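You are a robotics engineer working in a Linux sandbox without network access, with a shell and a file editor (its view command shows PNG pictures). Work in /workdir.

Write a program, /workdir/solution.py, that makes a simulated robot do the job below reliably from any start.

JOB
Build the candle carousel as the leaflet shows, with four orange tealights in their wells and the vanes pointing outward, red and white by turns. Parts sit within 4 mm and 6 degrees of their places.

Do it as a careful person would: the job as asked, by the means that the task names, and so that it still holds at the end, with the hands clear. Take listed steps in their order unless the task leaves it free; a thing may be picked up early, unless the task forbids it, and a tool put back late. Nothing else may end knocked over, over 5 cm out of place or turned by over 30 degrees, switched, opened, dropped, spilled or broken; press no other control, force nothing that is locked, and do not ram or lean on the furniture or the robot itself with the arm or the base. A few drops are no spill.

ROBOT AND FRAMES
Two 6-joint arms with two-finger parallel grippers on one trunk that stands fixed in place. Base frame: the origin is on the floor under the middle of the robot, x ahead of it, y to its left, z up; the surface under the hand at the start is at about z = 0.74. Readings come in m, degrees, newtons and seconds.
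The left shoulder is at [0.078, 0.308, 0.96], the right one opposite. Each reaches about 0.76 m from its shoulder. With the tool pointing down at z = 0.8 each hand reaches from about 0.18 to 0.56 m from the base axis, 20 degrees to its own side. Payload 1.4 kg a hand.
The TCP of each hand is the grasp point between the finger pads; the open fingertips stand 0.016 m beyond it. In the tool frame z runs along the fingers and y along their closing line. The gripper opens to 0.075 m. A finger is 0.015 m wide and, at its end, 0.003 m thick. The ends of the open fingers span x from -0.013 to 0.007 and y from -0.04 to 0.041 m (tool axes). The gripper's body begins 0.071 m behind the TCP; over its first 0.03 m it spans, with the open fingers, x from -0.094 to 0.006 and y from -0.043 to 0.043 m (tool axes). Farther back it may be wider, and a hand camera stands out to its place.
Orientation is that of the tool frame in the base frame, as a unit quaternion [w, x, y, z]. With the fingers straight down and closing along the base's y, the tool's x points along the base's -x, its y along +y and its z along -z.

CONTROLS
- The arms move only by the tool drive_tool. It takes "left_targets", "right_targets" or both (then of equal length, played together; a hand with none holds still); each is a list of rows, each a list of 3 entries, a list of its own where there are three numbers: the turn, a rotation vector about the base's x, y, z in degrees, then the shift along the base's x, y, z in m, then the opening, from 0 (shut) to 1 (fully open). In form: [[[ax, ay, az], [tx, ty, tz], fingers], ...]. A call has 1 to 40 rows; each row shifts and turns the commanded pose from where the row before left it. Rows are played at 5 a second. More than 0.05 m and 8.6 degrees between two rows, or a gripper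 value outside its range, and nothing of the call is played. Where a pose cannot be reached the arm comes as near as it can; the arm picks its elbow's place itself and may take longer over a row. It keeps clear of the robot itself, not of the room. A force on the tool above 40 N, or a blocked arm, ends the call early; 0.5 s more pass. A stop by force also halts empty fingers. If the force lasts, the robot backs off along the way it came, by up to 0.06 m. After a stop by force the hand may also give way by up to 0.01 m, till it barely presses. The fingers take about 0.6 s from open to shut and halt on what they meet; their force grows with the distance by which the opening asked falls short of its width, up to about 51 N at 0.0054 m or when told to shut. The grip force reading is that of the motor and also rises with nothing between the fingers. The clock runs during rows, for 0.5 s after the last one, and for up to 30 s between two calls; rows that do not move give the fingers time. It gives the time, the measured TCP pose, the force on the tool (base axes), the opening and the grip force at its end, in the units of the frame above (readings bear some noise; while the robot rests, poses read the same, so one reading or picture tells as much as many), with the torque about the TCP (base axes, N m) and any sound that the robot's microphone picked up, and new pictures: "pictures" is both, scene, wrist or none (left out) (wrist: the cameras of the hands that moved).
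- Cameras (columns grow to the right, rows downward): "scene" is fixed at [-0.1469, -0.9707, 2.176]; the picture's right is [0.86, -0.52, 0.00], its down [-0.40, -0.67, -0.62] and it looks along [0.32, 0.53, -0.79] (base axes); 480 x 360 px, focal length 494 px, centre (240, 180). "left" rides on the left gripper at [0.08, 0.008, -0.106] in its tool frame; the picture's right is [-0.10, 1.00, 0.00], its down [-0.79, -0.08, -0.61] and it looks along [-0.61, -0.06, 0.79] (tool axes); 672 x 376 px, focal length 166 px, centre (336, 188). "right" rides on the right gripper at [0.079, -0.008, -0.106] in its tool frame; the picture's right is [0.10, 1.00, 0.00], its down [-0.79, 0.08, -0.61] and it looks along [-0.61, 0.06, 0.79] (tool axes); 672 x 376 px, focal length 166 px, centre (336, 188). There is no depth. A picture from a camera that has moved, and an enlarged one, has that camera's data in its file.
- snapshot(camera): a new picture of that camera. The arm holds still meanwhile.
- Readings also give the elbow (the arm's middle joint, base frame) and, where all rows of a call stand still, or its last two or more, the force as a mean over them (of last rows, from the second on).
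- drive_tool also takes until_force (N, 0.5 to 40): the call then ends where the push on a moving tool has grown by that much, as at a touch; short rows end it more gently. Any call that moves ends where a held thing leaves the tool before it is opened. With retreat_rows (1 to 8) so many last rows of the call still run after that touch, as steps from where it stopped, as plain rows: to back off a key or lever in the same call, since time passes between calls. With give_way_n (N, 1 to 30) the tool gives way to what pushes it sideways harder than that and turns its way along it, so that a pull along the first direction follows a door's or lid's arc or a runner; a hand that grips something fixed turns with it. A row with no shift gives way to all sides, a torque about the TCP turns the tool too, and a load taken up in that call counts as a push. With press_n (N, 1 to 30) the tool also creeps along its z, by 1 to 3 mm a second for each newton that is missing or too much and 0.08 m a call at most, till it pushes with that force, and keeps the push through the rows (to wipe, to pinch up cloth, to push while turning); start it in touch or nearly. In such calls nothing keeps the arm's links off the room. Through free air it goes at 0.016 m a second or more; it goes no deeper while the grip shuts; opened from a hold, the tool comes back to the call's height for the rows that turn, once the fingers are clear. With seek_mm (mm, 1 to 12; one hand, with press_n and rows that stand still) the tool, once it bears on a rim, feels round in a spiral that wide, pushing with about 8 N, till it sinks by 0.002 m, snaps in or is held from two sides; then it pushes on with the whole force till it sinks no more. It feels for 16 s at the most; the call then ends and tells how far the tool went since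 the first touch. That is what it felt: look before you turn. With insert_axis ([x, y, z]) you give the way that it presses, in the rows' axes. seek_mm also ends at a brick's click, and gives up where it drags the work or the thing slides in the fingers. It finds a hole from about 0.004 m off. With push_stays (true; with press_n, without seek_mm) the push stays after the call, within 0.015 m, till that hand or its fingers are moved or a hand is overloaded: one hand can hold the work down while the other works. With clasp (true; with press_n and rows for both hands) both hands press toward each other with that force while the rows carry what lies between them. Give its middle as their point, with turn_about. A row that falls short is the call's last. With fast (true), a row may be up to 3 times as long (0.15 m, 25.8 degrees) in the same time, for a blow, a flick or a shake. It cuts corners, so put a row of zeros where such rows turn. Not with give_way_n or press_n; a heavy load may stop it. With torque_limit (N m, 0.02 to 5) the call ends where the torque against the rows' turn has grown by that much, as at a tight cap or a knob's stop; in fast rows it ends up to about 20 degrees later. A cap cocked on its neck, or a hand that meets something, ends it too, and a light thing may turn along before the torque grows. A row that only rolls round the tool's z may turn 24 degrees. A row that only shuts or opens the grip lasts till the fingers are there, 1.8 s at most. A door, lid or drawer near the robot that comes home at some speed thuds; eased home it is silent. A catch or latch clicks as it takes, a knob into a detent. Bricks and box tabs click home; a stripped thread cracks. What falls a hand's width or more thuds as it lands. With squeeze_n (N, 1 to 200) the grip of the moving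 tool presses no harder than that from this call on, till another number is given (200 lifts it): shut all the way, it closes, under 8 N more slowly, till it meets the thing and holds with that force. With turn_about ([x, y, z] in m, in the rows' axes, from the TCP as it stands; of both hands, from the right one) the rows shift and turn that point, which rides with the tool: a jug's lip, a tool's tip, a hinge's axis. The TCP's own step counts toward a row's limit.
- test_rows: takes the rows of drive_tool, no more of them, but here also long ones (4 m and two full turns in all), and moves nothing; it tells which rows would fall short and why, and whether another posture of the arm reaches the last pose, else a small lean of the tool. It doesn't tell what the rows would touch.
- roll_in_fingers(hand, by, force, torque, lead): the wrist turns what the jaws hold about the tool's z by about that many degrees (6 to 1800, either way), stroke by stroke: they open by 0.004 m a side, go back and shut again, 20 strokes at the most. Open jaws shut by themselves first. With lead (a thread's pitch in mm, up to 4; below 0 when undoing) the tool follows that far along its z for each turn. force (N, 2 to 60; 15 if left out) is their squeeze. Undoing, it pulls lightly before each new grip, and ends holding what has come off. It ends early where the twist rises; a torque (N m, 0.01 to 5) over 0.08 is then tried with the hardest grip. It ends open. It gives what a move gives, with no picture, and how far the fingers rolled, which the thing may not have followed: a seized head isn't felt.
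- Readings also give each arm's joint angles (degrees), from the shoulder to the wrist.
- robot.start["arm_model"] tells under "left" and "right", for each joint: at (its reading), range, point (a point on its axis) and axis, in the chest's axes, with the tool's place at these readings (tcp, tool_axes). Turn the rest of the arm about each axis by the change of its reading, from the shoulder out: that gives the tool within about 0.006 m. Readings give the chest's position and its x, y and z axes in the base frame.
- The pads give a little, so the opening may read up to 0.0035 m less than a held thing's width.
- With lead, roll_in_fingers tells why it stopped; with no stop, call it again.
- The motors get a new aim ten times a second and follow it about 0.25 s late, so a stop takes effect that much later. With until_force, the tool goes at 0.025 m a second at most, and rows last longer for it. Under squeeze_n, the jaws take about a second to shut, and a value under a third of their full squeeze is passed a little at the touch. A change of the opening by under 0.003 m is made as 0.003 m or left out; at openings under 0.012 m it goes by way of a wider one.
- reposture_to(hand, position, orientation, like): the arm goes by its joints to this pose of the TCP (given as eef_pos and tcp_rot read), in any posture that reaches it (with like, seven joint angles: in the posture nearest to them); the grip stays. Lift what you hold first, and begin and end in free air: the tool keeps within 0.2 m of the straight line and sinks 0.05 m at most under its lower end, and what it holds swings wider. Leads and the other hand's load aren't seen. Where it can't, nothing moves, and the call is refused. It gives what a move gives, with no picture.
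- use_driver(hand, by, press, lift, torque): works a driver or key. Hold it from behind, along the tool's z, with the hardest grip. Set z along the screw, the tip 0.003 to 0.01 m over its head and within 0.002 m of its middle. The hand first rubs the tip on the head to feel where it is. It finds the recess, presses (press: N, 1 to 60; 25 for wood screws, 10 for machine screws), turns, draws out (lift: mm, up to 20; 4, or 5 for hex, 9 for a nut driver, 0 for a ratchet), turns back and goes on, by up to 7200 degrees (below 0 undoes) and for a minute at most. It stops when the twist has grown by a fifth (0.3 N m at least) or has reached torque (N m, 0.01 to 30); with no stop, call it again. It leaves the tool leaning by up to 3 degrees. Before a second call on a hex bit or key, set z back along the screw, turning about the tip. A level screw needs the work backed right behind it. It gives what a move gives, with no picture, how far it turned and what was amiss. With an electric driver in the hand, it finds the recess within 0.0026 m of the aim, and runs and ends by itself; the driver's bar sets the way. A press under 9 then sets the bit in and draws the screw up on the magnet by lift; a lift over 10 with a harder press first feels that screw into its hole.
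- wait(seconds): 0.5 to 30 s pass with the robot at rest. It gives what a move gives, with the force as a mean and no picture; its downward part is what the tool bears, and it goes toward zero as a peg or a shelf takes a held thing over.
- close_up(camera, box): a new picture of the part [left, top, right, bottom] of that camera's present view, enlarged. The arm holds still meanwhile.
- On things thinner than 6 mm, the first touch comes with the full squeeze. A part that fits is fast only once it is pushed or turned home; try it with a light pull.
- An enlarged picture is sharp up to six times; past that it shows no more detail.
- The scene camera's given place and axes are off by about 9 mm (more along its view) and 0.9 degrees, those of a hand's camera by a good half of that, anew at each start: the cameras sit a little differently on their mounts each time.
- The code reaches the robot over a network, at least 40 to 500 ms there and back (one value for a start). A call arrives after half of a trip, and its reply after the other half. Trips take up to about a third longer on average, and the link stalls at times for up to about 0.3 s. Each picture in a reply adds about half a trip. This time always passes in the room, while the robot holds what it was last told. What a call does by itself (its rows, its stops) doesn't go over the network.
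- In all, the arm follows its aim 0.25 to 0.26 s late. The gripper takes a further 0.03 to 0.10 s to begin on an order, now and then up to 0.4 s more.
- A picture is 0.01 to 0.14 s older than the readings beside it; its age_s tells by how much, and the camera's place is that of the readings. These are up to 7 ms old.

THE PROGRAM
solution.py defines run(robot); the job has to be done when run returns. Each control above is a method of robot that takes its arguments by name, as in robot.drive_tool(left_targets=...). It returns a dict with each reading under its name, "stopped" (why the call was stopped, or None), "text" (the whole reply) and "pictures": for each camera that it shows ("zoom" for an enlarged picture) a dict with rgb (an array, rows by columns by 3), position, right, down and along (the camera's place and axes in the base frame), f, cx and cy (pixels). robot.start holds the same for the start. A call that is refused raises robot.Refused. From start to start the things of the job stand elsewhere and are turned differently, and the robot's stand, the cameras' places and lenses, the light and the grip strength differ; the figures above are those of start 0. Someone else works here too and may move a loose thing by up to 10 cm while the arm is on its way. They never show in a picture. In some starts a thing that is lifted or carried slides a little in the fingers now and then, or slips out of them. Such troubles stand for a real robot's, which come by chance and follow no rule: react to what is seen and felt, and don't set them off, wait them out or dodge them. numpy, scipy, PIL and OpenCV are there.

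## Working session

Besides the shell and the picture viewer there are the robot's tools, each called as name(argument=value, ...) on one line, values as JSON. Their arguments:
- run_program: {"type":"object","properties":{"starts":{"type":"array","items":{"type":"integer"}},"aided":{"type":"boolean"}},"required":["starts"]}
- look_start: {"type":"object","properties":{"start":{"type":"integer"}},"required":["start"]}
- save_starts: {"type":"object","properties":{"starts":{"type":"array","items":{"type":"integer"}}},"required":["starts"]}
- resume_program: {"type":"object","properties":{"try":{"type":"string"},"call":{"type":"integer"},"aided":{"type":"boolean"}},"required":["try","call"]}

Start 0 reads:
clock: 0.0
left_eef_pos: [0.2841, 0.4246, 0.9627]
left_tcp_rot: [-0.014, -0.004, 1.0, 0.004]
left_wrist_force: [-0.3, 0.7, -0.2]
left_wrist_torque: [0.0, 0.04, 0.0]
left_gripper_width: 0.075
left_gripper_force: 0.0
left_joint angles: [-24.4, 6.4, 0.0, 102.1, 72.8, 91.1, -23.9]
left_elbow: [0.1052, 0.3201, 1.222]
right_eef_pos: [0.3133, -0.2436, 1.0139]
right_tcp_rot: [0.004, -0.003, 1.0, 0.0]
right_wrist_force: [-0.9, 0.6, -0.5]
right_wrist_torque: [-0.03, -0.01, 0.02]
right_gripper_width: 0.075
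right_gripper_force: 0.0
right_joint angles: [10.9, 6.6, 0.0, 89.7, 83.2, 90.1, 10.5]
right_elbow: [0.1101, -0.2899, 1.2218]
chest position: [-0.0, -0.0, 0.9599]
chest axes: [[1.0, 0.0, 0.0], [0.0, 1.0, 0.0], [0.0, 0.0, 1.0]]
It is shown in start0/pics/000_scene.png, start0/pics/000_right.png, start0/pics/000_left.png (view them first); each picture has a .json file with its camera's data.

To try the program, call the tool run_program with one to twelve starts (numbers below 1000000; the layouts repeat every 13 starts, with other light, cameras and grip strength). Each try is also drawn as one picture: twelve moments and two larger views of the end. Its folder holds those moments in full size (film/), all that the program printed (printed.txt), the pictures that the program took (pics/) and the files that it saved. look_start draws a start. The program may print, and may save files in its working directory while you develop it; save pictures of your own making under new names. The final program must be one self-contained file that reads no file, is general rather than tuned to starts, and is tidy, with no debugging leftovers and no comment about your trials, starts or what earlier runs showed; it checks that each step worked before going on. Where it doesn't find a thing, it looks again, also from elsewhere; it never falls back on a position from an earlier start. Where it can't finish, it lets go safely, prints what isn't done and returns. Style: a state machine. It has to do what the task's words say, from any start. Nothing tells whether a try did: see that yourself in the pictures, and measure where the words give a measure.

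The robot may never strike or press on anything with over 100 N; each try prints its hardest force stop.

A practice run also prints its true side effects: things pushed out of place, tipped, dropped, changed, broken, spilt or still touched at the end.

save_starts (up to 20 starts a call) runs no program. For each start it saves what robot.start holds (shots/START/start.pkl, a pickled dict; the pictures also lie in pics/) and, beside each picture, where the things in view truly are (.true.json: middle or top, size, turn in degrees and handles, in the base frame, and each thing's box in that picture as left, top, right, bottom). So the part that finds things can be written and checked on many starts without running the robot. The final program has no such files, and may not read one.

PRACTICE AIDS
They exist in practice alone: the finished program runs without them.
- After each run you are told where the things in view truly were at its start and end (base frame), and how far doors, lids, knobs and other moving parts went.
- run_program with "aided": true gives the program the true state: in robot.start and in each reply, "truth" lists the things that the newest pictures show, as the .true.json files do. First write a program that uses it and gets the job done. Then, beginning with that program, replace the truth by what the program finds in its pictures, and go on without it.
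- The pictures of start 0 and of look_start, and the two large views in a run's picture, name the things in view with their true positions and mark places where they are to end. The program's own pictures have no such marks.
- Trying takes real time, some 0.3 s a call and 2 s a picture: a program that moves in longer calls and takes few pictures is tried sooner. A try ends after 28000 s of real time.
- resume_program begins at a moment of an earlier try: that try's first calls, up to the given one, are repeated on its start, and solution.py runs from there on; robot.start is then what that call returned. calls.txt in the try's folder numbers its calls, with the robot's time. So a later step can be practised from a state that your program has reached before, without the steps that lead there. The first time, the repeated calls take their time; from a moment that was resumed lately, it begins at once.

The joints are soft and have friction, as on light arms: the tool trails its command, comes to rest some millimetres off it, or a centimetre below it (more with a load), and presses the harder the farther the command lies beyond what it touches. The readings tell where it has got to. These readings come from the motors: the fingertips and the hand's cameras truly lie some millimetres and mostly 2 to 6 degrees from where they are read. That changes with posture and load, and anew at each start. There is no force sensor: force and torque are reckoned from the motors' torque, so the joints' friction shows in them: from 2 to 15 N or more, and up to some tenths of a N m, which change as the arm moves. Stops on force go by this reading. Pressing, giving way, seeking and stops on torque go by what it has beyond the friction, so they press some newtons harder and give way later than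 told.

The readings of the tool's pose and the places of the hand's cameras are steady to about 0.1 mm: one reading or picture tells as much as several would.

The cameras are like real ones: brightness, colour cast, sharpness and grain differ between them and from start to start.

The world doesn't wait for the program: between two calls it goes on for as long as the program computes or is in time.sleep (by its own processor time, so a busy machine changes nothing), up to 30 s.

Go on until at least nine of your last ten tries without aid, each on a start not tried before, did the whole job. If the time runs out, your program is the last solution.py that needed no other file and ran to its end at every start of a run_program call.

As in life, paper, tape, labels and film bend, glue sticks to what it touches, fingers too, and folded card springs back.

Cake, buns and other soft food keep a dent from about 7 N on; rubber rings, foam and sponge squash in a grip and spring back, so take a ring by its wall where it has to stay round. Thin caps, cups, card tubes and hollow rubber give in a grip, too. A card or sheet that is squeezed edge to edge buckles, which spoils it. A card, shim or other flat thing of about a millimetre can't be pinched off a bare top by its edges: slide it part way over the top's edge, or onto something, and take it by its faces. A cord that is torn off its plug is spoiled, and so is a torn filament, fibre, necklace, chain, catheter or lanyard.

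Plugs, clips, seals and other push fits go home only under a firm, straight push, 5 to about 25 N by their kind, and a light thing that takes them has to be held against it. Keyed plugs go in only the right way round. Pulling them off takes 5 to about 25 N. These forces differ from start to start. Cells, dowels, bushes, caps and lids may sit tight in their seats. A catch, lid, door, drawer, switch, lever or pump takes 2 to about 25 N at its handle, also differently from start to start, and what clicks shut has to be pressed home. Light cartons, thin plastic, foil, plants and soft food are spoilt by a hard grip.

```bash
cd /workdir; ls -laR . | head -50; cat start0/pics/*.json; nproc; free -g; python3 -c "import cv2, scipy, numpy; print(cv2.__version__, scipy.__version__, numpy.__version__)"
```

```text
.:
total 16
drwxr-xr-x  4 agent agent 4096 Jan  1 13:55 .
drwxr-xr-x 22 root  root  4096 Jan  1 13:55 ..
drwxr-xr-x  2 agent agent 4096 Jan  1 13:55 pics
drwxr-xr-x  3 agent agent 4096 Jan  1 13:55 start0

./pics:
total 8
drwxr-xr-x 2 agent agent 4096 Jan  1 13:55 .
drwxr-xr-x 4 agent agent 4096 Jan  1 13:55 ..

./start0:
total 12
drwxr-xr-x 3 agent agent 4096 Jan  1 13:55 .
drwxr-xr-x 4 agent agent 4096 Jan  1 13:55 ..
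drwxr-xr-x 2 agent agent 4096 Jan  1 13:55 pics

./start0/pics:
total 1096
drwxr-xr-x 2 agent agent   4096 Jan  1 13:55 .
drwxr-xr-x 3 agent agent   4096 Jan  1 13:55 ..
-rw-r--r-- 1 agent agent    198 Jan  1  1970 000_left.json
-rw-r--r-- 1 agent agent 362783 Jan  1  1970 000_left.png
-rw-r--r-- 1 agent agent    200 Jan  1  1970 000_right.json
-rw-r--r-- 1 agent agent 433899 Jan  1  1970 000_right.png
-rw-r--r-- 1 agent agent    198 Jan  1  1970 000_scene.json
-rw-r--r-- 1 agent agent 299841 Jan  1  1970 000_scene.png
{"position": [0.2068, 0.4314, 1.071], "right": [0.0888, 0.9961, 0.0051], "down": [0.8039, -0.0746, 0.5901], "along": [0.5881, -0.0482, -0.8074], "f": 166.5, "cx": 336.0, "cy": 188.0, "age_s": 0.051}{"position": [0.2326, -0.2524, 1.1194], "right": [-0.1031, 0.9946, -0.0008], "down": [0.7815, 0.0814, 0.6185], "along": [0.6153, 0.0632, -0.7858], "f": 166.5, "cx": 336.0, "cy": 188.0, "age_s": 0.035}{"position": [-0.1469, -0.9707, 2.176], "right": [0.857, -0.5153, 0.0], "down": [-0.4045, -0.6728, -0.6194], "along": [0.3192, 0.5309, -0.7851], "f": 494.5, "cx": 240.0, "cy": 180.0, "age_s": 0.028}2
               total        used        free      shared  buff/cache   available
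Mem:               3           0           3           0           0           3
Swap:              0           0           0
4.12.0 1.16.1 2.3.5
```

View /workdir/start0/pics/000_scene.png

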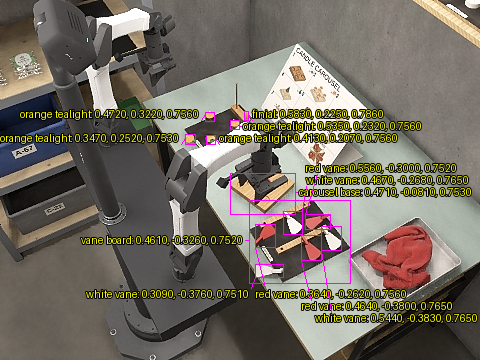

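View /workdir/start0/pics/000_right.png

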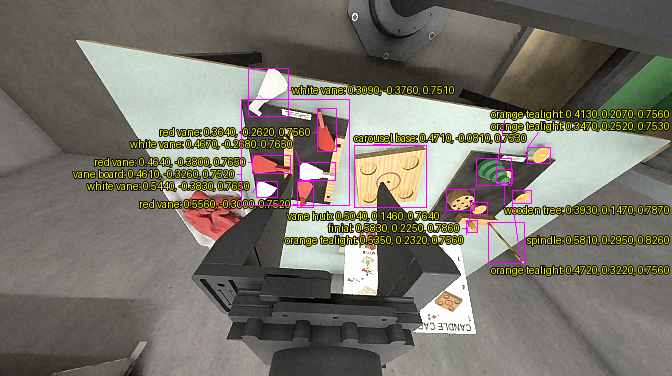

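View /workdir/start0/pics/000_left.png

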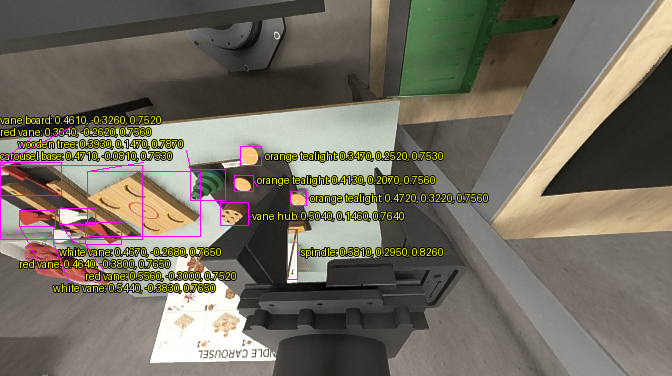

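save_starts(starts=[0,1,2,3,4,5,6,7,8,9,10,11,12])

```text
shots/0: start.pkl, pics/000_scene.true.json, pics/000_right.true.json, pics/000_left.true.json
shots/1: start.pkl, pics/000_scene.true.json, pics/000_right.true.json, pics/000_left.true.json
shots/2: start.pkl, pics/000_scene.true.json, pics/000_right.true.json, pics/000_left.true.json
shots/3: start.pkl, pics/000_scene.true.json, pics/000_right.true.json, pics/000_left.true.json
shots/4: start.pkl, pics/000_scene.true.json, pics/000_right.true.json, pics/000_left.true.json
shots/5: start.pkl, pics/000_scene.true.json, pics/000_right.true.json, pics/000_left.true.json
shots/6: start.pkl, pics/000_scene.true.json, pics/000_right.true.json, pics/000_left.true.json
shots/7: start.pkl, pics/000_scene.true.json, pics/000_right.true.json, pics/000_left.true.json
shots/8: start.pkl, pics/000_scene.true.json, pics/000_right.true.json, pics/000_left.true.json
shots/9: start.pkl, pics/000_scene.true.json, pics/000_right.true.json, pics/000_left.true.json
shots/10: start.pkl, pics/000_scene.true.json, pics/000_right.true.json, pics/000_left.true.json
shots/11: start.pkl, pics/000_scene.true.json, pics/000_right.true.json, pics/000_left.true.json
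shots/12: start.pkl, pics/000_scene.true.json, pics/000_right.true.json, pics/000_left.true.json
```

look_start(start=1)

```text
clock: 0.0
left_eef_pos: [0.2876, 0.4253, 0.9634]
left_tcp_rot: [-0.009, -0.006, 1.0, 0.007]
left_wrist_force: [0.6, -0.6, -0.4]
left_wrist_torque: [0.03, 0.06, -0.02]
left_gripper_width: 0.075
left_gripper_force: 0.1
left_joint angles: [-24.3, 6.6, 0.0, 101.6, 72.5, 91.1, -23.6]
left_elbow: [0.1059, 0.3209, 1.222]
right_eef_pos: [0.2328, -0.5026, 0.9871]
right_tcp_rot: [-0.006, 0.008, 1.0, -0.005]
right_wrist_force: [0.1, -0.4, -0.1]
right_wrist_torque: [-0.01, 0.01, -0.04]
right_gripper_width: 0.075
right_gripper_force: 0.1
right_joint angles: [-42.7, 5.5, 0.0, 97.3, 77.3, 90.9, -41.8]
right_elbow: [0.0931, -0.3309, 1.223]
chest position: [-0.0, -0.0, 0.96]
chest axes: [[1.0, 0.0, 0.0], [0.0, 1.0, 0.0], [0.0, 0.0, 1.0]]
pictures: runs/002_start1/pics/000_scene.png, runs/002_start1/pics/000_right.png, runs/002_start1/pics/000_left.png
```

```bash
cd /workdir; cat shots/0/pics/000_scene.true.json; echo; cat shots/0/pics/000_right.true.json; echo; python3 -c "
import pickle
s=pickle.load(open('shots/0/start.pkl','rb'))
for k,v in s.items():
    if k=='pictures':
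        for c,p in v.items(): print(c,{a:(b if a!='rgb' else b.shape) for a,b in p.items()})
    else: print(k,':',v)
"
```

```text
{"time_s": 0.0, "things": [{"name": "carousel base", "centre": [0.471, -0.081, 0.753], "size": [0.164, 0.164, 0.026], "yaw": -163.0, "tilt": 0, "foot_top_z": [0.74, 0.766], "box": [230, 173, 295, 214]}, {"name": "spindle", "centre": [0.581, 0.295, 0.826], "size": [0.006, 0.006, 0.15], "yaw": -88.0, "tilt": 1, "foot_top_z": [0.751, 0.901]}, {"name": "wooden tree", "centre": [0.393, 0.147, 0.787], "size": [0.046, 0.046, 0.076], "yaw": 177.0, "tilt": 0, "foot_top_z": [0.749, 0.825]}, {"name": "vane hub", "centre": [0.504, 0.146, 0.764], "size": [0.057, 0.058, 0.03], "yaw": 6.0, "tilt": 0, "foot_top_z": [0.749, 0.779]}, {"name": "finial", "centre": [0.583, 0.225, 0.786], "size": [0.016, 0.016, 0.051], "yaw": -88.0, "tilt": 0, "foot_top_z": [0.761, 0.812], "box": [244, 111, 248, 120]}, {"name": "orange tealight", "centre": [0.347, 0.252, 0.753], "size": [0.038, 0.038, 0.015], "yaw": 85.0, "tilt": 20, "foot_top_z": [0.739, 0.768], "box": [185, 134, 195, 144]}, {"name": "orange tealight", "centre": [0.413, 0.207, 0.756], "size": [0.038, 0.038, 0.015], "yaw": 8.0, "tilt": 0, "foot_top_z": [0.749, 0.764], "box": [206, 135, 215, 144]}, {"name": "orange tealight", "centre": [0.472, 0.322, 0.756], "size": [0.038, 0.038, 0.015], "yaw": -46.0, "tilt": 0, "foot_top_z": [0.749, 0.764], "box": [205, 112, 214, 121]}, {"name": "orange tealight", "centre": [0.535, 0.232, 0.756], "size": [0.038, 0.038, 0.015], "yaw": -134.0, "tilt": 0, "foot_top_z": [0.749, 0.764], "box": [230, 120, 239, 129]}, {"name": "red vane", "centre": [0.364, -0.262, 0.756], "size": [0.088, 0.039, 0.032], "yaw": 18.0, "tilt": 6, "foot_top_z": [0.738, 0.774], "box": [255, 224, 275, 247]},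 {"name": "white vane", "centre": [0.467, -0.268, 0.765], "size": [0.088, 0.039, 0.032], "yaw": -92.0, "tilt": 2, "foot_top_z": [0.748, 0.783], "box": [283, 211, 302, 234]}, {"name": "red vane", "centre": [0.464, -0.38, 0.765], "size": [0.088, 0.039, 0.032], "yaw": -92.0, "tilt": 2, "foot_top_z": [0.748, 0.783], "box": [301, 235, 321, 260]}, {"name": "white vane", "centre": [0.309, -0.376, 0.751], "size": [0.088, 0.039, 0.032], "yaw": 139.0, "tilt": 46, "foot_top_z": [0.715, 0.788], "box": [255, 264, 283, 277]}, {"name": "red vane", "centre": [0.556, -0.3, 0.752], "size": [0.088, 0.039, 0.032], "yaw": 175.0, "tilt": 31, "foot_top_z": [0.724, 0.78], "box": [305, 214, 330, 229]}, {"name": "white vane", "centre": [0.544, -0.383, 0.765], "size": [0.088, 0.039, 0.032], "yaw": -92.0, "tilt": 2, "foot_top_z": [0.748, 0.783], "box": [321, 226, 341, 250]}, {"name": "vane board", "centre": [0.461, -0.326, 0.752], "size": [0.22, 0.26, 0.024], "yaw": -92.0, "tilt": 0, "foot_top_z": [0.74, 0.764], "box": [249, 200, 350, 283]}]}
{"time_s": 0.0, "things": [{"name": "carousel base", "centre": [0.471, -0.081, 0.753], "size": [0.164, 0.164, 0.026], "yaw": -163.0, "tilt": 0, "foot_top_z": [0.74, 0.766], "box": [354, 145, 426, 207]}, {"name": "spindle", "centre": [0.581, 0.295, 0.826], "size": [0.006, 0.006, 0.15], "yaw": -88.0, "tilt": 1, "foot_top_z": [0.751, 0.901], "box": [488, 222, 524, 263]}, {"name": "wooden tree", "centre": [0.393, 0.147, 0.787], "size": [0.046, 0.046, 0.076], "yaw": 177.0, "tilt": 0, "foot_top_z": [0.749, 0.825], "box": [476, 158, 511, 185]}, {"name": "vane hub", "centre": [0.504, 0.146, 0.764], "size": [0.057, 0.058, 0.03], "yaw": 6.0, "tilt": 0, "foot_top_z": [0.749, 0.779], "box": [446, 189, 474, 210]}, {"name": "finial", "centre": [0.583, 0.225, 0.786], "size":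 [0.016, 0.016, 0.051], "yaw": -88.0, "tilt": 0, "foot_top_z": [0.761, 0.812], "box": [466, 220, 477, 232]}, {"name": "orange tealight", "centre": [0.347, 0.252, 0.753], "size": [0.038, 0.038, 0.015], "yaw": 85.0, "tilt": 20, "foot_top_z": [0.739, 0.768], "box": [527, 147, 550, 163]}, {"name": "orange tealight", "centre": [0.413, 0.207, 0.756], "size": [0.038, 0.038, 0.015], "yaw": 8.0, "tilt": 0, "foot_top_z": [0.749, 0.764], "box": [496, 169, 512, 183]}, {"name": "orange tealight", "centre": [0.472, 0.322, 0.756], "size": [0.038, 0.038, 0.015], "yaw": -46.0, "tilt": 0, "foot_top_z": [0.749, 0.764], "box": [512, 190, 531, 203]}, {"name": "orange tealight", "centre": [0.535, 0.232, 0.756], "size": [0.038, 0.038, 0.015], "yaw": -134.0, "tilt": 0, "foot_top_z": [0.749, 0.764], "box": [470, 202, 487, 214]}, {"name": "red vane", "centre": [0.364, -0.262, 0.756], "size": [0.088, 0.039, 0.032], "yaw": 18.0, "tilt": 6, "foot_top_z": [0.738, 0.774], "box": [317, 108, 336, 151]}, {"name": "white vane", "centre": [0.467, -0.268, 0.765], "size": [0.088, 0.039, 0.032], "yaw": -92.0, "tilt": 2, "foot_top_z": [0.748, 0.783], "box": [299, 162, 335, 180]}, {"name": "red vane", "centre": [0.464, -0.38, 0.765], "size": [0.088, 0.039, 0.032], "yaw": -92.0, "tilt": 2, "foot_top_z": [0.748, 0.783], "box": [252, 155, 290, 173]}, {"name": "white vane", "centre": [0.309, -0.376, 0.751], "size": [0.088, 0.039, 0.032], "yaw": 139.0, "tilt": 46, "foot_top_z": [0.715, 0.788], "box": [248, 68, 288, 116]}, {"name": "red vane", "centre": [0.556, -0.3, 0.752], "size": [0.088, 0.039, 0.032], "yaw": 175.0, "tilt": 31, "foot_top_z": [0.724, 0.78], "box": [297, 181, 313, 207]}, {"name": "white vane", "centre": [0.544, -0.383, 0.765], "size": [0.088, 0.039, 0.032], "yaw": -92.0, "tilt": 2, "foot_top_z": [0.748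, 0.783], "box": [256, 181, 277, 197]}, {"name": "vane board", "centre": [0.461, -0.326, 0.752], "size": [0.22, 0.26, 0.024], "yaw": -92.0, "tilt": 0, "foot_top_z": [0.74, 0.764], "box": [241, 99, 349, 205]}]}
stopped : None
text : clock: 0.0
left_eef_pos: [0.2841, 0.4246, 0.9627]
left_tcp_rot: [-0.014, -0.004, 1.0, 0.004]
left_wrist_force: [-0.3, 0.7, -0.2]
left_wrist_torque: [0.0, 0.04, 0.0]
left_gripper_width: 0.075
left_gripper_force: 0.0
left_joint angles: [-24.4, 6.4, 0.0, 102.1, 72.8, 91.1, -23.9]
left_elbow: [0.1052, 0.3201, 1.222]
right_eef_pos: [0.3133, -0.2436, 1.0139]
right_tcp_rot: [0.004, -0.003, 1.0, 0.0]
right_wrist_force: [-0.9, 0.6, -0.5]
right_wrist_torque: [-0.03, -0.01, 0.02]
right_gripper_width: 0.075
right_gripper_force: 0.0
right_joint angles: [10.9, 6.6, 0.0, 89.7, 83.2, 90.1, 10.5]
right_elbow: [0.1101, -0.2899, 1.2218]
chest position: [-0.0, -0.0, 0.9599]
chest axes: [[1.0, 0.0, 0.0], [0.0, 1.0, 0.0], [0.0, 0.0, 1.0]]
clock : 0.0
left_eef_pos : [0.2841, 0.4246, 0.9627]
left_tcp_rot : [-0.014, -0.004, 1.0, 0.004]
left_wrist_force : [-0.3, 0.7, -0.2]
left_wrist_torque : [0.0, 0.04, 0.0]
left_gripper_width : 0.075
left_gripper_force : 0.0
left_joint angles : [-24.4, 6.4, 0.0, 102.1, 72.8, 91.1, -23.9]
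left_elbow : [0.1052, 0.3201, 1.222]
right_eef_pos : [0.3133, -0.2436, 1.0139]
right_tcp_rot : [0.004, -0.003, 1.0, 0.0]
right_wrist_force : [-0.9, 0.6, -0.5]
right_wrist_torque : [-0.03, -0.01, 0.02]
right_gripper_width : 0.075
right_gripper_force : 0.0
right_joint angles : [10.9, 6.6, 0.0, 89.7, 83.2, 90.1, 10.5]
right_elbow : [0.1101, -0.2899, 1.2218]
chest position : [-0.0, -0.0, 0.9599]
chest axes : [[1.0, 0.0, 0.0], [0.0, 1.0, 0.0], [0.0, 0.0, 1.0]]
scene {'position': array([-0.1469, -0.9707,  2.176 ]), 'right': array([ 0.857 , -0.5153,  0.    ]), 'down': array([-0.4045, -0.6728, -0.6194]), 'along': array([ 0.3192,  0.5309, -0.7851]), 'f': 494.5, 'cx': 240.0, 'cy': 180.0, 'age_s': 0.028, 'rgb': (360, 480, 3)}
right {'position': array([ 0.2326, -0.2524,  1.1194]), 'right': array([-1.031e-01,  9.946e-01, -8.000e-04]), 'down': array([0.7815, 0.0814, 0.6185]), 'along': array([ 0.6153,  0.0632, -0.7858]), 'f': 166.5, 'cx': 336.0, 'cy': 188.0, 'age_s': 0.035, 'rgb': (376, 672, 3)}
left {'position': array([0.2068, 0.4314, 1.071 ]), 'right': array([0.0888, 0.9961, 0.0051]), 'down': array([ 0.8039, -0.0746,  0.5901]), 'along': array([ 0.5881, -0.0482, -0.8074]), 'f': 166.5, 'cx': 336.0, 'cy': 188.0, 'age_s': 0.051, 'rgb': (376, 672, 3)}
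arm_model : {'left': {'at': [-24.43, 6.39, 0.0, 102.07, 72.76, 91.07, -23.88], 'range': [[-148.0, 173.0], [-88.0, 118.0], [0.0, 0.0], [2.0, 175.0], [-88.0, 88.0], [2.0, 178.0], [-118.0, 118.0]], 'point': [[0.06, 0.3, -0.0409], [0.0782, 0.3082, 0.0], [0.0782, 0.3082, 0.0], [0.105, 0.3204, 0.2624], [0.3339, 0.4244, 0.2417], [0.3684, 0.4401, 0.1669], [0.3314, 0.424, 0.1324]], 'axis': [[0.0, 0.0, -1.0], [-0.4135, 0.9105, 0.0], [0.0, 0.0, 0.0], [-0.4135, 0.9105, 0.0], [-0.4135, 0.9105, 0.0], [0.9103, 0.4134, -0.0214], [0.0272, -0.0081, 0.9996]], 'slides': [False, False, False, False, False, False, False], 'tcp': [0.2839, 0.4247, 0.0027], 'tool_axes': [[-0.9996, -0.0094, 0.0271], [-0.0092, 0.9999, 0.0084], [-0.0272, 0.0081, -0.9996]]}, 'right': {'at': [10.85, 6.64, 0.0, 89.74, 83.16, 90.06, 10.5], 'range': [[-148.0, 173.0], [-88.0, 118.0], [0.0, 0.0], [2.0, 175.0], [-88.0, 88.0], [2.0, 178.0], [-118.0, 118.0]], 'point': [[0.06, -0.3, -0.0409], [0.0796, -0.2962, 0.0], [0.0796, -0.2962, 0.0], [0.1096, -0.2905, 0.2622], [0.3553, -0.2434, 0.2946], [0.3947, -0.2358, 0.2209], [0.3562, -0.2433, 0.1853]], 'axis': [[0.0, 0.0, 1.0], [-0.1882, 0.9821, 0.0], [0.0, 0.0, 0.0], [-0.1882, 0.9821, 0.0], [-0.1882, 0.9821, 0.0], [-0.9821, -0.1882, -0.0079], [0.0079, 0.0004, -1.0]], 'slides': [False, False, False, False, False, False, False], 'tcp': [0.3132, -0.2435, 0.054], 'tool_axes': [[-1.0, -0.0061, -0.0079], [-0.0061, 1.0, 0.0004], [0.0079, 0.0004, -1.0]]}}
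```

View /workdir/runs/002_start1/pics/000_scene.png

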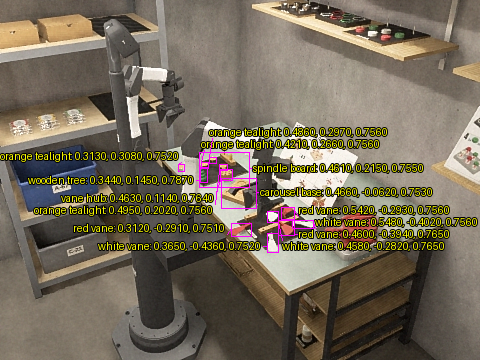

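```bash
cd /workdir; mkdir -p tmp; cat > tools_montage.py <<'E'
import sys,cv2,numpy as np
def montage(files,out,cols=3,scale=1.0,labels=None):
    ims=[cv2.imread(f) if isinstance(f,str) else f for f in files]
    ims=[cv2.resize(i,None,fx=scale,fy=scale,interpolation=cv2.INTER_CUBIC if scale>1 else cv2.INTER_AREA) for i in ims]
    h=max(i.shape[0] for i in ims);w=max(i.shape[1] for i in ims)
    rows=(len(ims)+cols-1)//cols
    M=np.zeros((rows*h,cols*w,3),np.uint8)
    for k,i in enumerate(ims):
        r,c=divmod(k,cols);M[r*h:r*h+i.shape[0],c*w:c*w+i.shape[1]]=i
        cv2.putText(M,str(labels[k] if labels else k),(c*w+4,r*h+16),0,0.55,(0,255,255),2)
    cv2.imwrite(out,M)
if __name__=='__main__':
    montage(sys.argv[4:],sys.argv[1],int(sys.argv[2]),float(sys.argv[3]))
E
python3 tools_montage.py tmp/m.png 4 1 $(for i in 0 1 2 3 4 5 6 7 8 9 10 11 12; do echo shots/$i/pics/000_scene.png; done)
python3 - <<'E'
import json,glob
for s in range(13):
    T={}
    for c in ['scene','left','right']:
        for t in json.load(open(f'/workdir/shots/{s}/pics/000_{c}.true.json'))['things']:
            T[(t['name'],tuple(t['centre']))]=t
    print('--',s)
    for k,t in T.items(): print('  ',t['name'],t['centre'],t['yaw'],t['tilt'],t['foot_top_z'], t['size'] if 'board' in t['name'] or s==0 else '', {a:b for a,b in t.items() if a not in('name','centre','yaw','tilt','foot_top_z','size','box')} or '')
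E
```

```text
-- 0
   carousel base [0.471, -0.081, 0.753] -163.0 0 [0.74, 0.766] [0.164, 0.164, 0.026] 
   spindle [0.581, 0.295, 0.826] -88.0 1 [0.751, 0.901] [0.006, 0.006, 0.15] 
   wooden tree [0.393, 0.147, 0.787] 177.0 0 [0.749, 0.825] [0.046, 0.046, 0.076] 
   vane hub [0.504, 0.146, 0.764] 6.0 0 [0.749, 0.779] [0.057, 0.058, 0.03] 
   finial [0.583, 0.225, 0.786] -88.0 0 [0.761, 0.812] [0.016, 0.016, 0.051] 
   orange tealight [0.347, 0.252, 0.753] 85.0 20 [0.739, 0.768] [0.038, 0.038, 0.015] 
   orange tealight [0.413, 0.207, 0.756] 8.0 0 [0.749, 0.764] [0.038, 0.038, 0.015] 
   orange tealight [0.472, 0.322, 0.756] -46.0 0 [0.749, 0.764] [0.038, 0.038, 0.015] 
   orange tealight [0.535, 0.232, 0.756] -134.0 0 [0.749, 0.764] [0.038, 0.038, 0.015] 
   red vane [0.364, -0.262, 0.756] 18.0 6 [0.738, 0.774] [0.088, 0.039, 0.032] 
   white vane [0.467, -0.268, 0.765] -92.0 2 [0.748, 0.783] [0.088, 0.039, 0.032] 
   red vane [0.464, -0.38, 0.765] -92.0 2 [0.748, 0.783] [0.088, 0.039, 0.032] 
   white vane [0.309, -0.376, 0.751] 139.0 46 [0.715, 0.788] [0.088, 0.039, 0.032] 
   red vane [0.556, -0.3, 0.752] 175.0 31 [0.724, 0.78] [0.088, 0.039, 0.032] 
   white vane [0.544, -0.383, 0.765] -92.0 2 [0.748, 0.783] [0.088, 0.039, 0.032] 
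   vane board [0.461, -0.326, 0.752] -92.0 0 [0.74, 0.764] [0.22, 0.26, 0.024] 
-- 1
   carousel base [0.466, -0.062, 0.753] -63.0 0 [0.74, 0.766]  
   spindle [0.555, 0.294, 0.826] -89.0 1 [0.751, 0.901]  
   wooden tree [0.344, 0.145, 0.787] 173.0 0 [0.749, 0.825]  
   vane hub [0.463, 0.114, 0.764] 57.0 0 [0.749, 0.779]  
   finial [0.554, 0.225, 0.786] -89.0 0 [0.761, 0.812]  
   orange tealight [0.313, 0.308, 0.752] 77.0 16 [0.739, 0.766]  
   orange tealight [0.421, 0.266, 0.756] -72.0 0 [0.749, 0.764]  
   orange tealight [0.486, 0.297, 0.756] 112.0 0 [0.749, 0.764]  
   orange tealight [0.495, 0.202, 0.756] 75.0 0 [0.749, 0.764]  
   red vane [0.312, -0.291, 0.751] 170.0 38 [0.714, 0.788]  
   white vane [0.458, -0.282, 0.765] -89.0 2 [0.748, 0.783]  
   red vane [0.46, -0.394, 0.765] -89.0 2 [0.748, 0.783]  
   white vane [0.365, -0.436, 0.752] -117.0 41 [0.716, 0.788]  
   red vane [0.542, -0.293, 0.756] 32.0 36 [0.724, 0.788]  
   white vane [0.548, -0.402, 0.756] -37.0 39 [0.724, 0.788]  
   spindle board [0.461, 0.215, 0.755] -89.0 0 [0.74, 0.771] [0.22, 0.26, 0.031] 
-- 2
   carousel base [0.464, 0.003, 0.753] 104.0 0 [0.74, 0.766]  
   spindle [0.554, 0.387, 0.826] -89.0 1 [0.751, 0.901]  
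   wooden tree [0.38, 0.208, 0.787] -10.0 0 [0.749, 0.825]  
   vane hub [0.606, 0.223, 0.761] -103.0 13 [0.739, 0.784]  
   finial [0.554, 0.317, 0.786] -89.0 0 [0.761, 0.812]  
   orange tealight [0.341, 0.359, 0.756] 18.0 0 [0.749, 0.764]  
   orange tealight [0.335, 0.285, 0.756] -49.0 0 [0.749, 0.764]  
   orange tealight [0.478, 0.383, 0.756] 145.0 0 [0.749, 0.764]  
   orange tealight [0.426, 0.322, 0.756] -86.0 0 [0.749, 0.764]  
   red vane [0.34, -0.179, 0.755] 135.0 43 [0.722, 0.788]  
   white vane [0.446, -0.18, 0.765] -89.0 2 [0.748, 0.783]  
   red vane [0.454, -0.328, 0.753] -114.0 40 [0.717, 0.788]  
   white vane [0.356, -0.27, 0.76] -14.0 10 [0.736, 0.783]  
   red vane [0.602, -0.169, 0.747] -98.0 36 [0.715, 0.779]  
   white vane [0.528, -0.291, 0.765] -89.0 2 [0.748, 0.783]  
   vane board [0.443, -0.238, 0.752] -89.0 0 [0.74, 0.764] [0.22, 0.26, 0.024] 
-- 3
   carousel base [0.541, 0.082, 0.753] -92.0 0 [0.74, 0.766]  
   spindle [0.607, 0.465, 0.826] -94.0 1 [0.751, 0.901]  
   wooden tree [0.51, 0.297, 0.787] 170.0 0 [0.749, 0.825]  
   vane hub [0.391, 0.317, 0.764] 51.0 0 [0.749, 0.779]  
   finial [0.601, 0.396, 0.786] -94.0 0 [0.761, 0.812]  
   orange tealight [0.437, 0.522, 0.753] -52.0 17 [0.738, 0.768]  
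   orange tealight [0.366, 0.454, 0.753] -93.0 17 [0.74, 0.765]  
   orange tealight [0.498, 0.469, 0.756] -12.0 0 [0.749, 0.764]  
   orange tealight [0.549, 0.405, 0.756] 50.0 0 [0.749, 0.764]  
   red vane [0.378, -0.052, 0.756] -22.0 4 [0.739, 0.773]  
   white vane [0.506, -0.086, 0.756] -8.0 36 [0.724, 0.788]  
   red vane [0.509, -0.194, 0.765] -89.0 2 [0.748, 0.783]  
   white vane [0.429, -0.195, 0.765] -89.0 2 [0.748, 0.783]  
   red vane [0.587, -0.081, 0.765] -89.0 2 [0.748, 0.783]  
   white vane [0.589, -0.193, 0.765] -89.0 2 [0.748, 0.783]  
   spindle board [0.507, 0.394, 0.755] -94.0 0 [0.74, 0.771] [0.22, 0.26, 0.031] 
-- 4
   carousel base [0.475, 0.121, 0.753] 96.0 0 [0.74, 0.766]  
   spindle [0.555, 0.483, 0.826] -90.0 1 [0.751, 0.901]  
   wooden tree [0.335, 0.206, 0.758] -11.0 106 [0.725, 0.79]  
   vane hub [0.606, 0.328, 0.761] -158.0 12 [0.738, 0.784]  
   finial [0.554, 0.413, 0.786] -90.0 0 [0.761, 0.812]  
   orange tealight [0.37, 0.508, 0.756] 99.0 0 [0.749, 0.764]  
   orange tealight [0.321, 0.426, 0.754] -23.0 21 [0.738, 0.77]  
   orange tealight [0.487, 0.482, 0.756] -13.0 0 [0.749, 0.764]  
   orange tealight [0.41, 0.401, 0.756] -120.0 0 [0.749, 0.764]  
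   red vane [0.365, 0.002, 0.753] -8.0 90 [0.725, 0.781]  
   white vane [0.464, -0.087, 0.765] -90.0 2 [0.748, 0.783]  
   red vane [0.464, -0.199, 0.765] -90.0 2 [0.748, 0.783]  
   white vane [0.38, -0.237, 0.752] -85.0 33 [0.717, 0.788]  
   red vane [0.612, -0.084, 0.749] -109.0 48 [0.719, 0.778]  
   white vane [0.544, -0.199, 0.765] -90.0 2 [0.748, 0.783]  
   spindle board [0.46, 0.405, 0.755] -90.0 0 [0.74, 0.771] [0.22, 0.26, 0.031] 
-- 5
   carousel base [0.479, 0.01, 0.753] -95.0 0 [0.74, 0.766]  
   spindle [0.57, 0.41, 0.826] -81.0 1 [0.751, 0.901]  
   wooden tree [0.601, 0.19, 0.778] 134.0 0 [0.74, 0.816]  
   vane hub [0.498, 0.203, 0.763] 48.0 18 [0.736, 0.79]  
   finial [0.579, 0.341, 0.786] -81.0 0 [0.761, 0.812]  
   orange tealight [0.381, 0.403, 0.756] -117.0 0 [0.749, 0.764]  
   orange tealight [0.346, 0.31, 0.753] -29.0 19 [0.738, 0.769]  
   orange tealight [0.453, 0.377, 0.756] -45.0 0 [0.749, 0.764]  
   orange tealight [0.471, 0.305, 0.756] 94.0 0 [0.749, 0.764]  
   red vane [0.319, -0.152, 0.756] 174.0 77 [0.733, 0.779]  
   white vane [0.464, -0.187, 0.765] -90.0 2 [0.748, 0.783]  
   red vane [0.464, -0.299, 0.765] -90.0 2 [0.748, 0.783]  
   white vane [0.323, -0.312, 0.752] -147.0 40 [0.716, 0.788]  
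   red vane [0.544, -0.187, 0.765] -90.0 2 [0.748, 0.783]  
   white vane [0.544, -0.299, 0.765] -90.0 2 [0.748, 0.783]  
   spindle board [0.488, 0.318, 0.755] -81.0 0 [0.74, 0.771] [0.22, 0.26, 0.031] 
-- 6
   carousel base [0.369, 0.014, 0.753] 104.0 0 [0.74, 0.766]  
   spindle [0.508, 0.386, 0.826] -92.0 1 [0.751, 0.901]  
   wooden tree [0.468, 0.224, 0.787] 156.0 0 [0.749, 0.825]  
   vane hub [0.308, 0.226, 0.764] -26.0 0 [0.749, 0.779]  
   finial [0.505, 0.316, 0.786] -92.0 0 [0.761, 0.812]  
   orange tealight [0.401, 0.427, 0.755] -55.0 26 [0.737, 0.773]  
   orange tealight [0.358, 0.342, 0.756] 86.0 0 [0.749, 0.764]  
   orange tealight [0.468, 0.415, 0.756] 8.0 0 [0.749, 0.764]  
   orange tealight [0.444, 0.342, 0.756] 122.0 0 [0.749, 0.764]  
   red vane [0.322, -0.123, 0.753] -158.0 10 [0.732, 0.775]  
   white vane [0.414, -0.187, 0.765] -90.0 2 [0.748, 0.783]  
   red vane [0.414, -0.299, 0.765] -90.0 2 [0.748, 0.783]  
   white vane [0.288, -0.313, 0.752] -164.0 35 [0.716, 0.788]  
   red vane [0.539, -0.176, 0.757] 121.0 3 [0.739, 0.775]  
   white vane [0.494, -0.299, 0.765] -90.0 2 [0.748, 0.783]  
   vane board [0.41, -0.245, 0.752] -90.0 0 [0.74, 0.764] [0.22, 0.26, 0.024] 
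-- 7
   carousel base [0.539, 0.006, 0.753] -89.0 0 [0.74, 0.766]  
   spindle [0.617, 0.376, 0.826] -94.0 1 [0.751, 0.901]  
   wooden tree [0.597, 0.23, 0.787] -94.0 0 [0.749, 0.825]  
   vane hub [0.398, 0.179, 0.76] 21.0 11 [0.738, 0.782]  
   finial [0.611, 0.307, 0.786] -94.0 0 [0.761, 0.812]  
   orange tealight [0.383, 0.383, 0.754] 97.0 21 [0.739, 0.769]  
   orange tealight [0.41, 0.31, 0.756] -166.0 0 [0.749, 0.764]  
   orange tealight [0.469, 0.375, 0.756] -179.0 0 [0.749, 0.764]  
   orange tealight [0.562, 0.311, 0.756] 80.0 0 [0.749, 0.764]  
   red vane [0.356, -0.194, 0.747] -121.0 36 [0.715, 0.779]  
   white vane [0.514, -0.187, 0.765] -90.0 2 [0.748, 0.783]  
   red vane [0.514, -0.299, 0.765] -90.0 2 [0.748, 0.783]  
   white vane [0.434, -0.299, 0.765] -90.0 2 [0.748, 0.783]  
   red vane [0.641, -0.141, 0.752] 69.0 40 [0.716, 0.788]  
   white vane [0.594, -0.299, 0.765] -90.0 2 [0.748, 0.783]  
   vane board [0.51, -0.245, 0.752] -90.0 0 [0.74, 0.764] [0.22, 0.26, 0.024] 
-- 8
   carousel base [0.454, 0.103, 0.753] -68.0 0 [0.74, 0.766]  
   spindle [0.555, 0.432, 0.826] -90.0 1 [0.751, 0.901]  
   wooden tree [0.641, 0.27, 0.773] -177.0 61 [0.734, 0.812]  
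   vane hub [0.456, 0.289, 0.764] -90.0 0 [0.749, 0.779]  
   finial [0.554, 0.363, 0.786] -90.0 0 [0.761, 0.812]  
   orange tealight [0.322, 0.447, 0.754] -44.0 21 [0.737, 0.77]  
   orange tealight [0.378, 0.298, 0.756] 74.0 0 [0.749, 0.764]  
   orange tealight [0.447, 0.437, 0.756] -136.0 0 [0.749, 0.764]  
   orange tealight [0.485, 0.358, 0.756] 24.0 0 [0.749, 0.764]  
   red vane [0.341, -0.098, 0.752] -77.0 31 [0.724, 0.78]  
   white vane [0.457, -0.122, 0.765] -87.0 2 [0.748, 0.783]  
   red vane [0.462, -0.234, 0.765] -87.0 2 [0.748, 0.783]  
   white vane [0.382, -0.238, 0.765] -87.0 2 [0.748, 0.783]  
   red vane [0.625, -0.119, 0.749] -83.0 149 [0.721, 0.778]  
   white vane [0.542, -0.23, 0.765] -87.0 2 [0.748, 0.783]  
   vane board [0.456, -0.18, 0.752] -87.0 0 [0.74, 0.764] [0.22, 0.26, 0.024] 
-- 9
   carousel base [0.394, -0.037, 0.753] 89.0 0 [0.74, 0.766]  
   spindle [0.568, 0.34, 0.826] -101.0 1 [0.751, 0.901]  
   wooden tree [0.562, 0.136, 0.778] 49.0 0 [0.74, 0.816]  
   vane hub [0.469, 0.142, 0.76] -3.0 10 [0.739, 0.78]  
   finial [0.553, 0.272, 0.786] -101.0 0 [0.761, 0.812]  
   orange tealight [0.4, 0.374, 0.756] -1.0 0 [0.749, 0.764]  
   orange tealight [0.34, 0.294, 0.756] -107.0 0 [0.749, 0.764]  
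   orange tealight [0.475, 0.379, 0.756] 77.0 0 [0.749, 0.764]  
   orange tealight [0.461, 0.29, 0.756] 119.0 0 [0.749, 0.764]  
   red vane [0.355, -0.183, 0.753] 134.0 44 [0.718, 0.788]  
   white vane [0.468, -0.221, 0.765] -95.0 2 [0.748, 0.783]  
   red vane [0.457, -0.333, 0.765] -95.0 2 [0.748, 0.783]  
   white vane [0.313, -0.324, 0.752] 108.0 40 [0.716, 0.788]  
   red vane [0.571, -0.163, 0.752] 118.0 40 [0.716, 0.788]  
   white vane [0.537, -0.34, 0.765] -95.0 2 [0.748, 0.783]  
   vane board [0.458, -0.278, 0.752] -95.0 0 [0.74, 0.764] [0.22, 0.26, 0.024] 
-- 10
   carousel base [0.433, 0.073, 0.753] 34.0 0 [0.74, 0.766]  
   spindle [0.537, 0.411, 0.826] -88.0 1 [0.751, 0.901]  
   wooden tree [0.232, 0.202, 0.758] 55.0 106 [0.725, 0.79]  
   vane hub [0.399, 0.254, 0.764] 15.0 0 [0.749, 0.779]  
   finial [0.538, 0.342, 0.786] -88.0 0 [0.761, 0.812]  
   orange tealight [0.299, 0.369, 0.753] -5.0 17 [0.739, 0.766]  
   orange tealight [0.364, 0.348, 0.756] 139.0 0 [0.749, 0.764]  
   orange tealight [0.431, 0.419, 0.756] 114.0 0 [0.749, 0.764]  
   orange tealight [0.475, 0.349, 0.756] -163.0 0 [0.749, 0.764]  
   red vane [0.254, -0.128, 0.746] -148.0 25 [0.714, 0.778]  
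   white vane [0.411, -0.168, 0.765] -92.0 2 [0.748, 0.783]  
   red vane [0.407, -0.28, 0.765] -92.0 2 [0.748, 0.783]  
   white vane [0.294, -0.33, 0.75] -15.0 12 [0.725, 0.775]  
   red vane [0.545, -0.119, 0.747] 102.0 31 [0.715, 0.779]  
   white vane [0.487, -0.283, 0.765] -92.0 2 [0.748, 0.783]  
   vane board [0.405, -0.226, 0.752] -92.0 0 [0.74, 0.764] [0.22, 0.26, 0.024] 
-- 11
   carousel base [0.511, 0.042, 0.753] -4.0 0 [0.74, 0.766]  
   spindle [0.638, 0.372, 0.826] -87.0 1 [0.751, 0.901]  
   wooden tree [0.644, 0.22, 0.787] -67.0 0 [0.749, 0.825]  
   vane hub [0.531, 0.189, 0.764] -127.0 0 [0.749, 0.779]  
   finial [0.641, 0.302, 0.786] -87.0 0 [0.761, 0.812]  
   orange tealight [0.436, 0.378, 0.756] -26.0 0 [0.749, 0.764]  
   orange tealight [0.443, 0.24, 0.756] -32.0 0 [0.749, 0.764]  
   orange tealight [0.568, 0.393, 0.756] 149.0 0 [0.749, 0.764]  
   orange tealight [0.547, 0.298, 0.756] 133.0 0 [0.749, 0.764]  
   red vane [0.391, -0.117, 0.752] 77.0 40 [0.716, 0.788]  
   white vane [0.514, -0.187, 0.765] -90.0 2 [0.748, 0.783]  
   red vane [0.514, -0.299, 0.765] -90.0 2 [0.748, 0.783]  
   white vane [0.413, -0.259, 0.762] -67.0 29 [0.737, 0.788]  
   red vane [0.656, -0.173, 0.752] -32.0 40 [0.716, 0.788]  
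   white vane [0.594, -0.299, 0.765] -90.0 2 [0.748, 0.783]  
   vane board [0.51, -0.245, 0.752] -90.0 0 [0.74, 0.764] [0.22, 0.26, 0.024] 
-- 12
   carousel base [0.472, -0.098, 0.753] 95.0 0 [0.74, 0.766]  
   spindle [0.613, 0.285, 0.826] -87.0 1 [0.751, 0.901]  
   vane hub [0.428, 0.102, 0.764] -121.0 0 [0.749, 0.779]  
   finial [0.615, 0.215, 0.786] -87.0 0 [0.761, 0.812]  
   orange tealight [0.44, 0.259, 0.756] -21.0 0 [0.749, 0.764]  
   orange tealight [0.405, 0.188, 0.756] 73.0 0 [0.749, 0.764]  
   orange tealight [0.564, 0.291, 0.756] -154.0 0 [0.749, 0.764]  
   orange tealight [0.508, 0.204, 0.756] 5.0 0 [0.749, 0.764]  
   red vane [0.404, -0.243, 0.756] -96.0 3 [0.739, 0.773]  
   white vane [0.514, -0.287, 0.765] -90.0 2 [0.748, 0.783]  
   red vane [0.514, -0.399, 0.765] -90.0 2 [0.748, 0.783]  
   white vane [0.448, -0.43, 0.754] -108.0 37 [0.719, 0.788]  
   red vane [0.64, -0.246, 0.752] 76.0 40 [0.716, 0.788]  
   white vane [0.594, -0.399, 0.765] -90.0 2 [0.748, 0.783]  
   vane board [0.51, -0.345, 0.752] -90.0 0 [0.74, 0.764] [0.22, 0.26, 0.024] 
   spindle board [0.521, 0.203, 0.755] -87.0 0 [0.74, 0.771] [0.22, 0.26, 0.031] 
```

View /workdir/tmp/m.png

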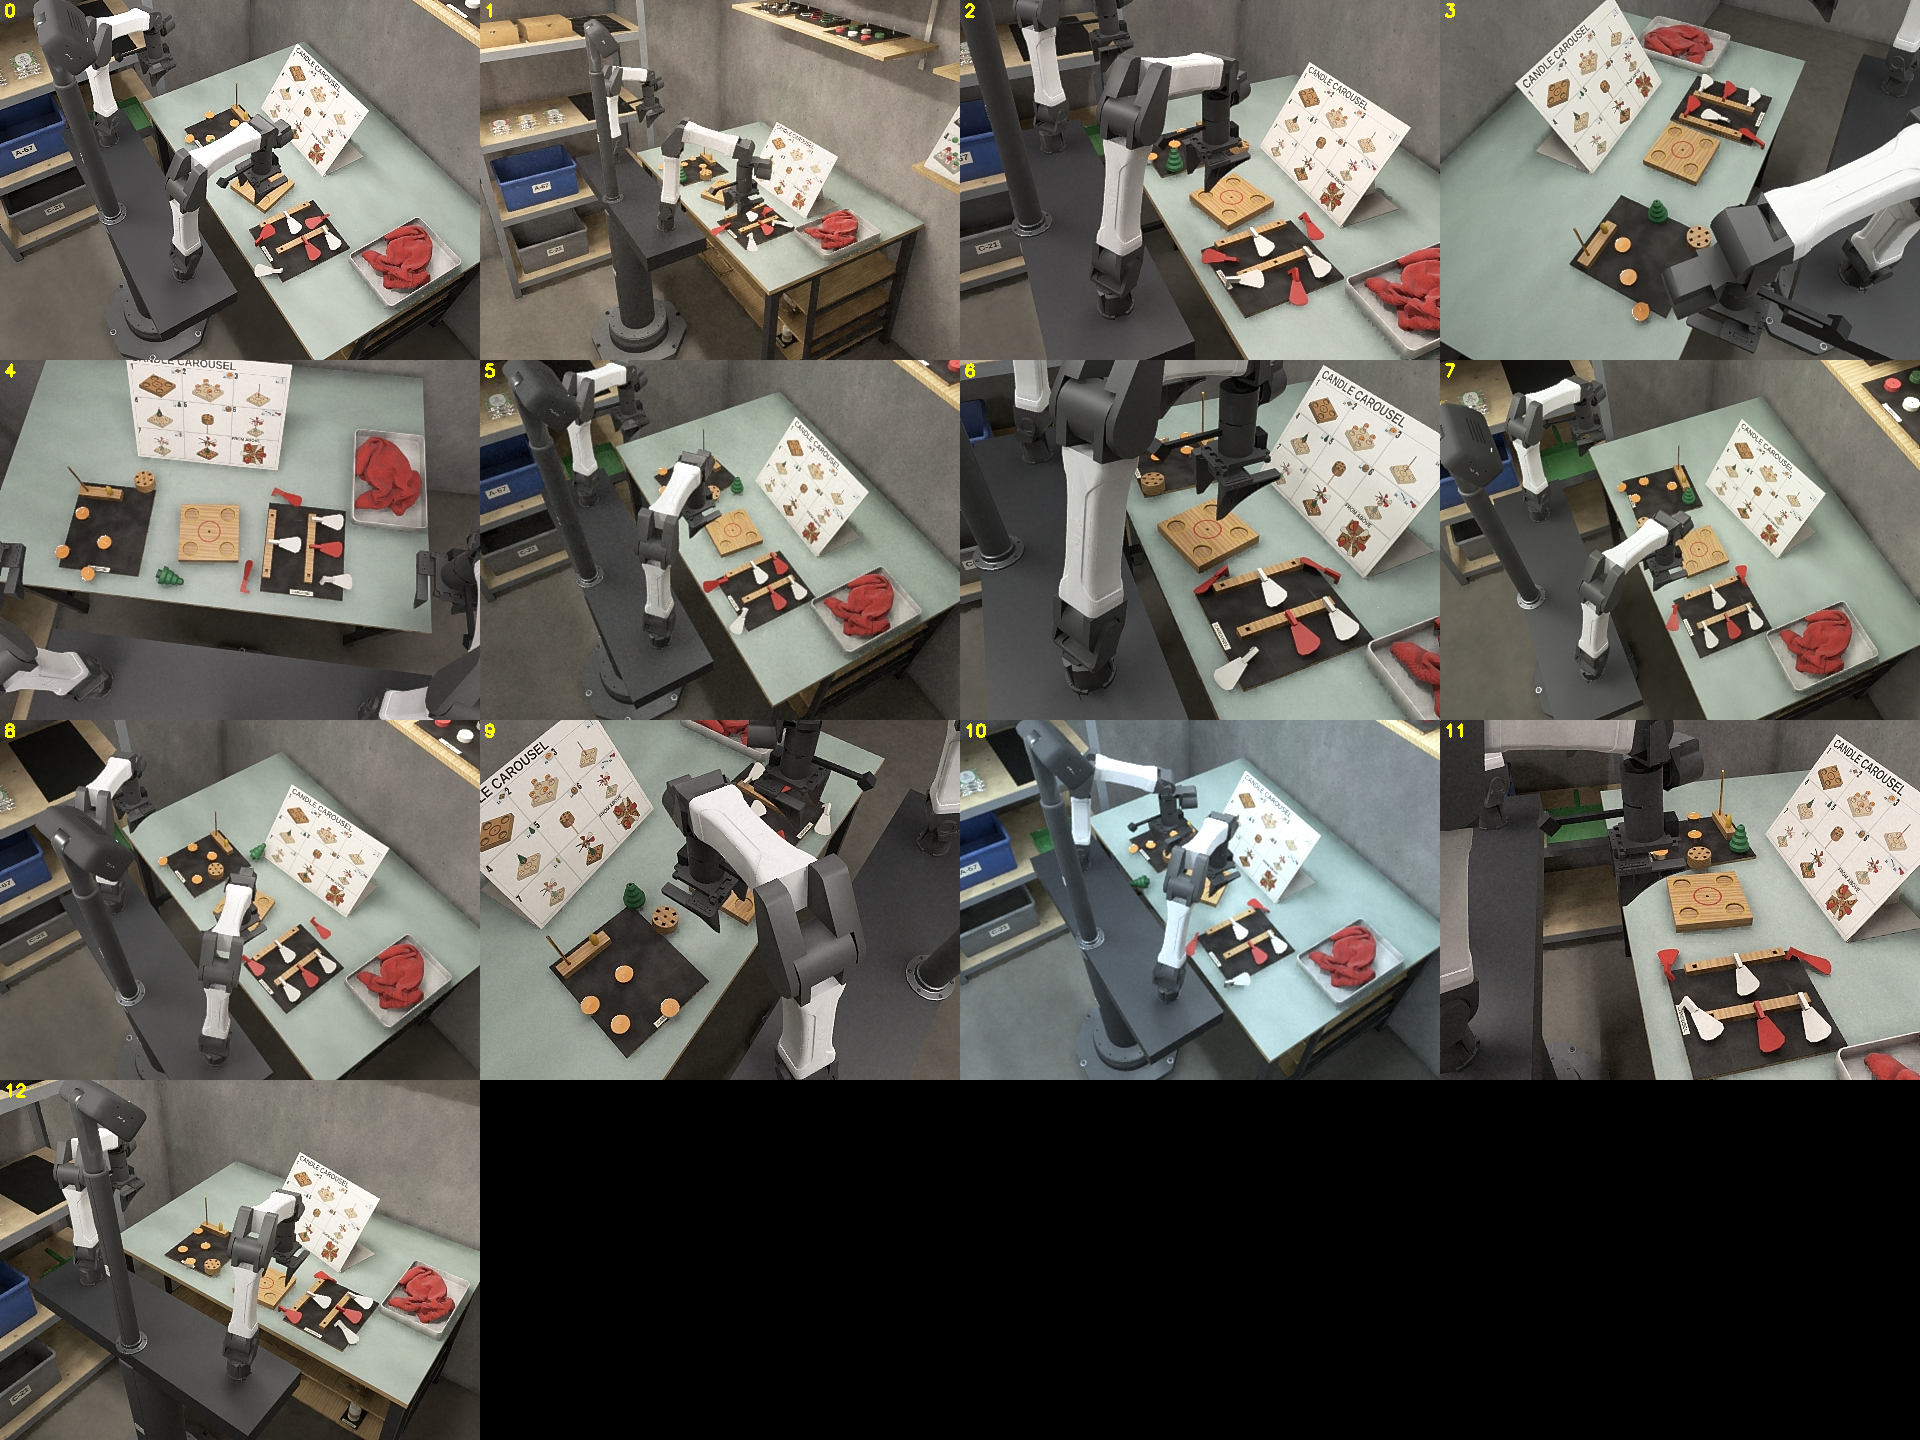

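```bash
cd /workdir; cat > solution.py <<'E'
import numpy as np
from PIL import Image
def run(robot):
    boxes={'leaf':[120,0,300,115],'p1':[128,5,188,45],'p2':[180,5,240,45],'p3':[232,8,292,50],'p4':[128,38,188,78],'p5':[180,38,240,78],'p6':[232,42,292,82],'p7':[128,68,188,108],'p8':[180,70,240,110],'p9':[225,72,285,112],
    'left':[45,100,190,230],'base':[170,135,250,210],'vanes':[230,120,365,245],'hub':[120,100,170,140],'rack':[60,100,130,150]}
    for k,b in boxes.items():
        r=robot.close_up(camera='scene',box=b)
        p=r['pictures']['zoom']
        print(k,p['rgb'].shape,p['f'],p['cx'],p['cy'])
        Image.fromarray(p['rgb']).save(f'z_{k}.png')
    print(r['text'])
    print(list(r.keys()))
    print([a for a in dir(robot) if not a.startswith('__')])
E
```

```text
(no output)
```

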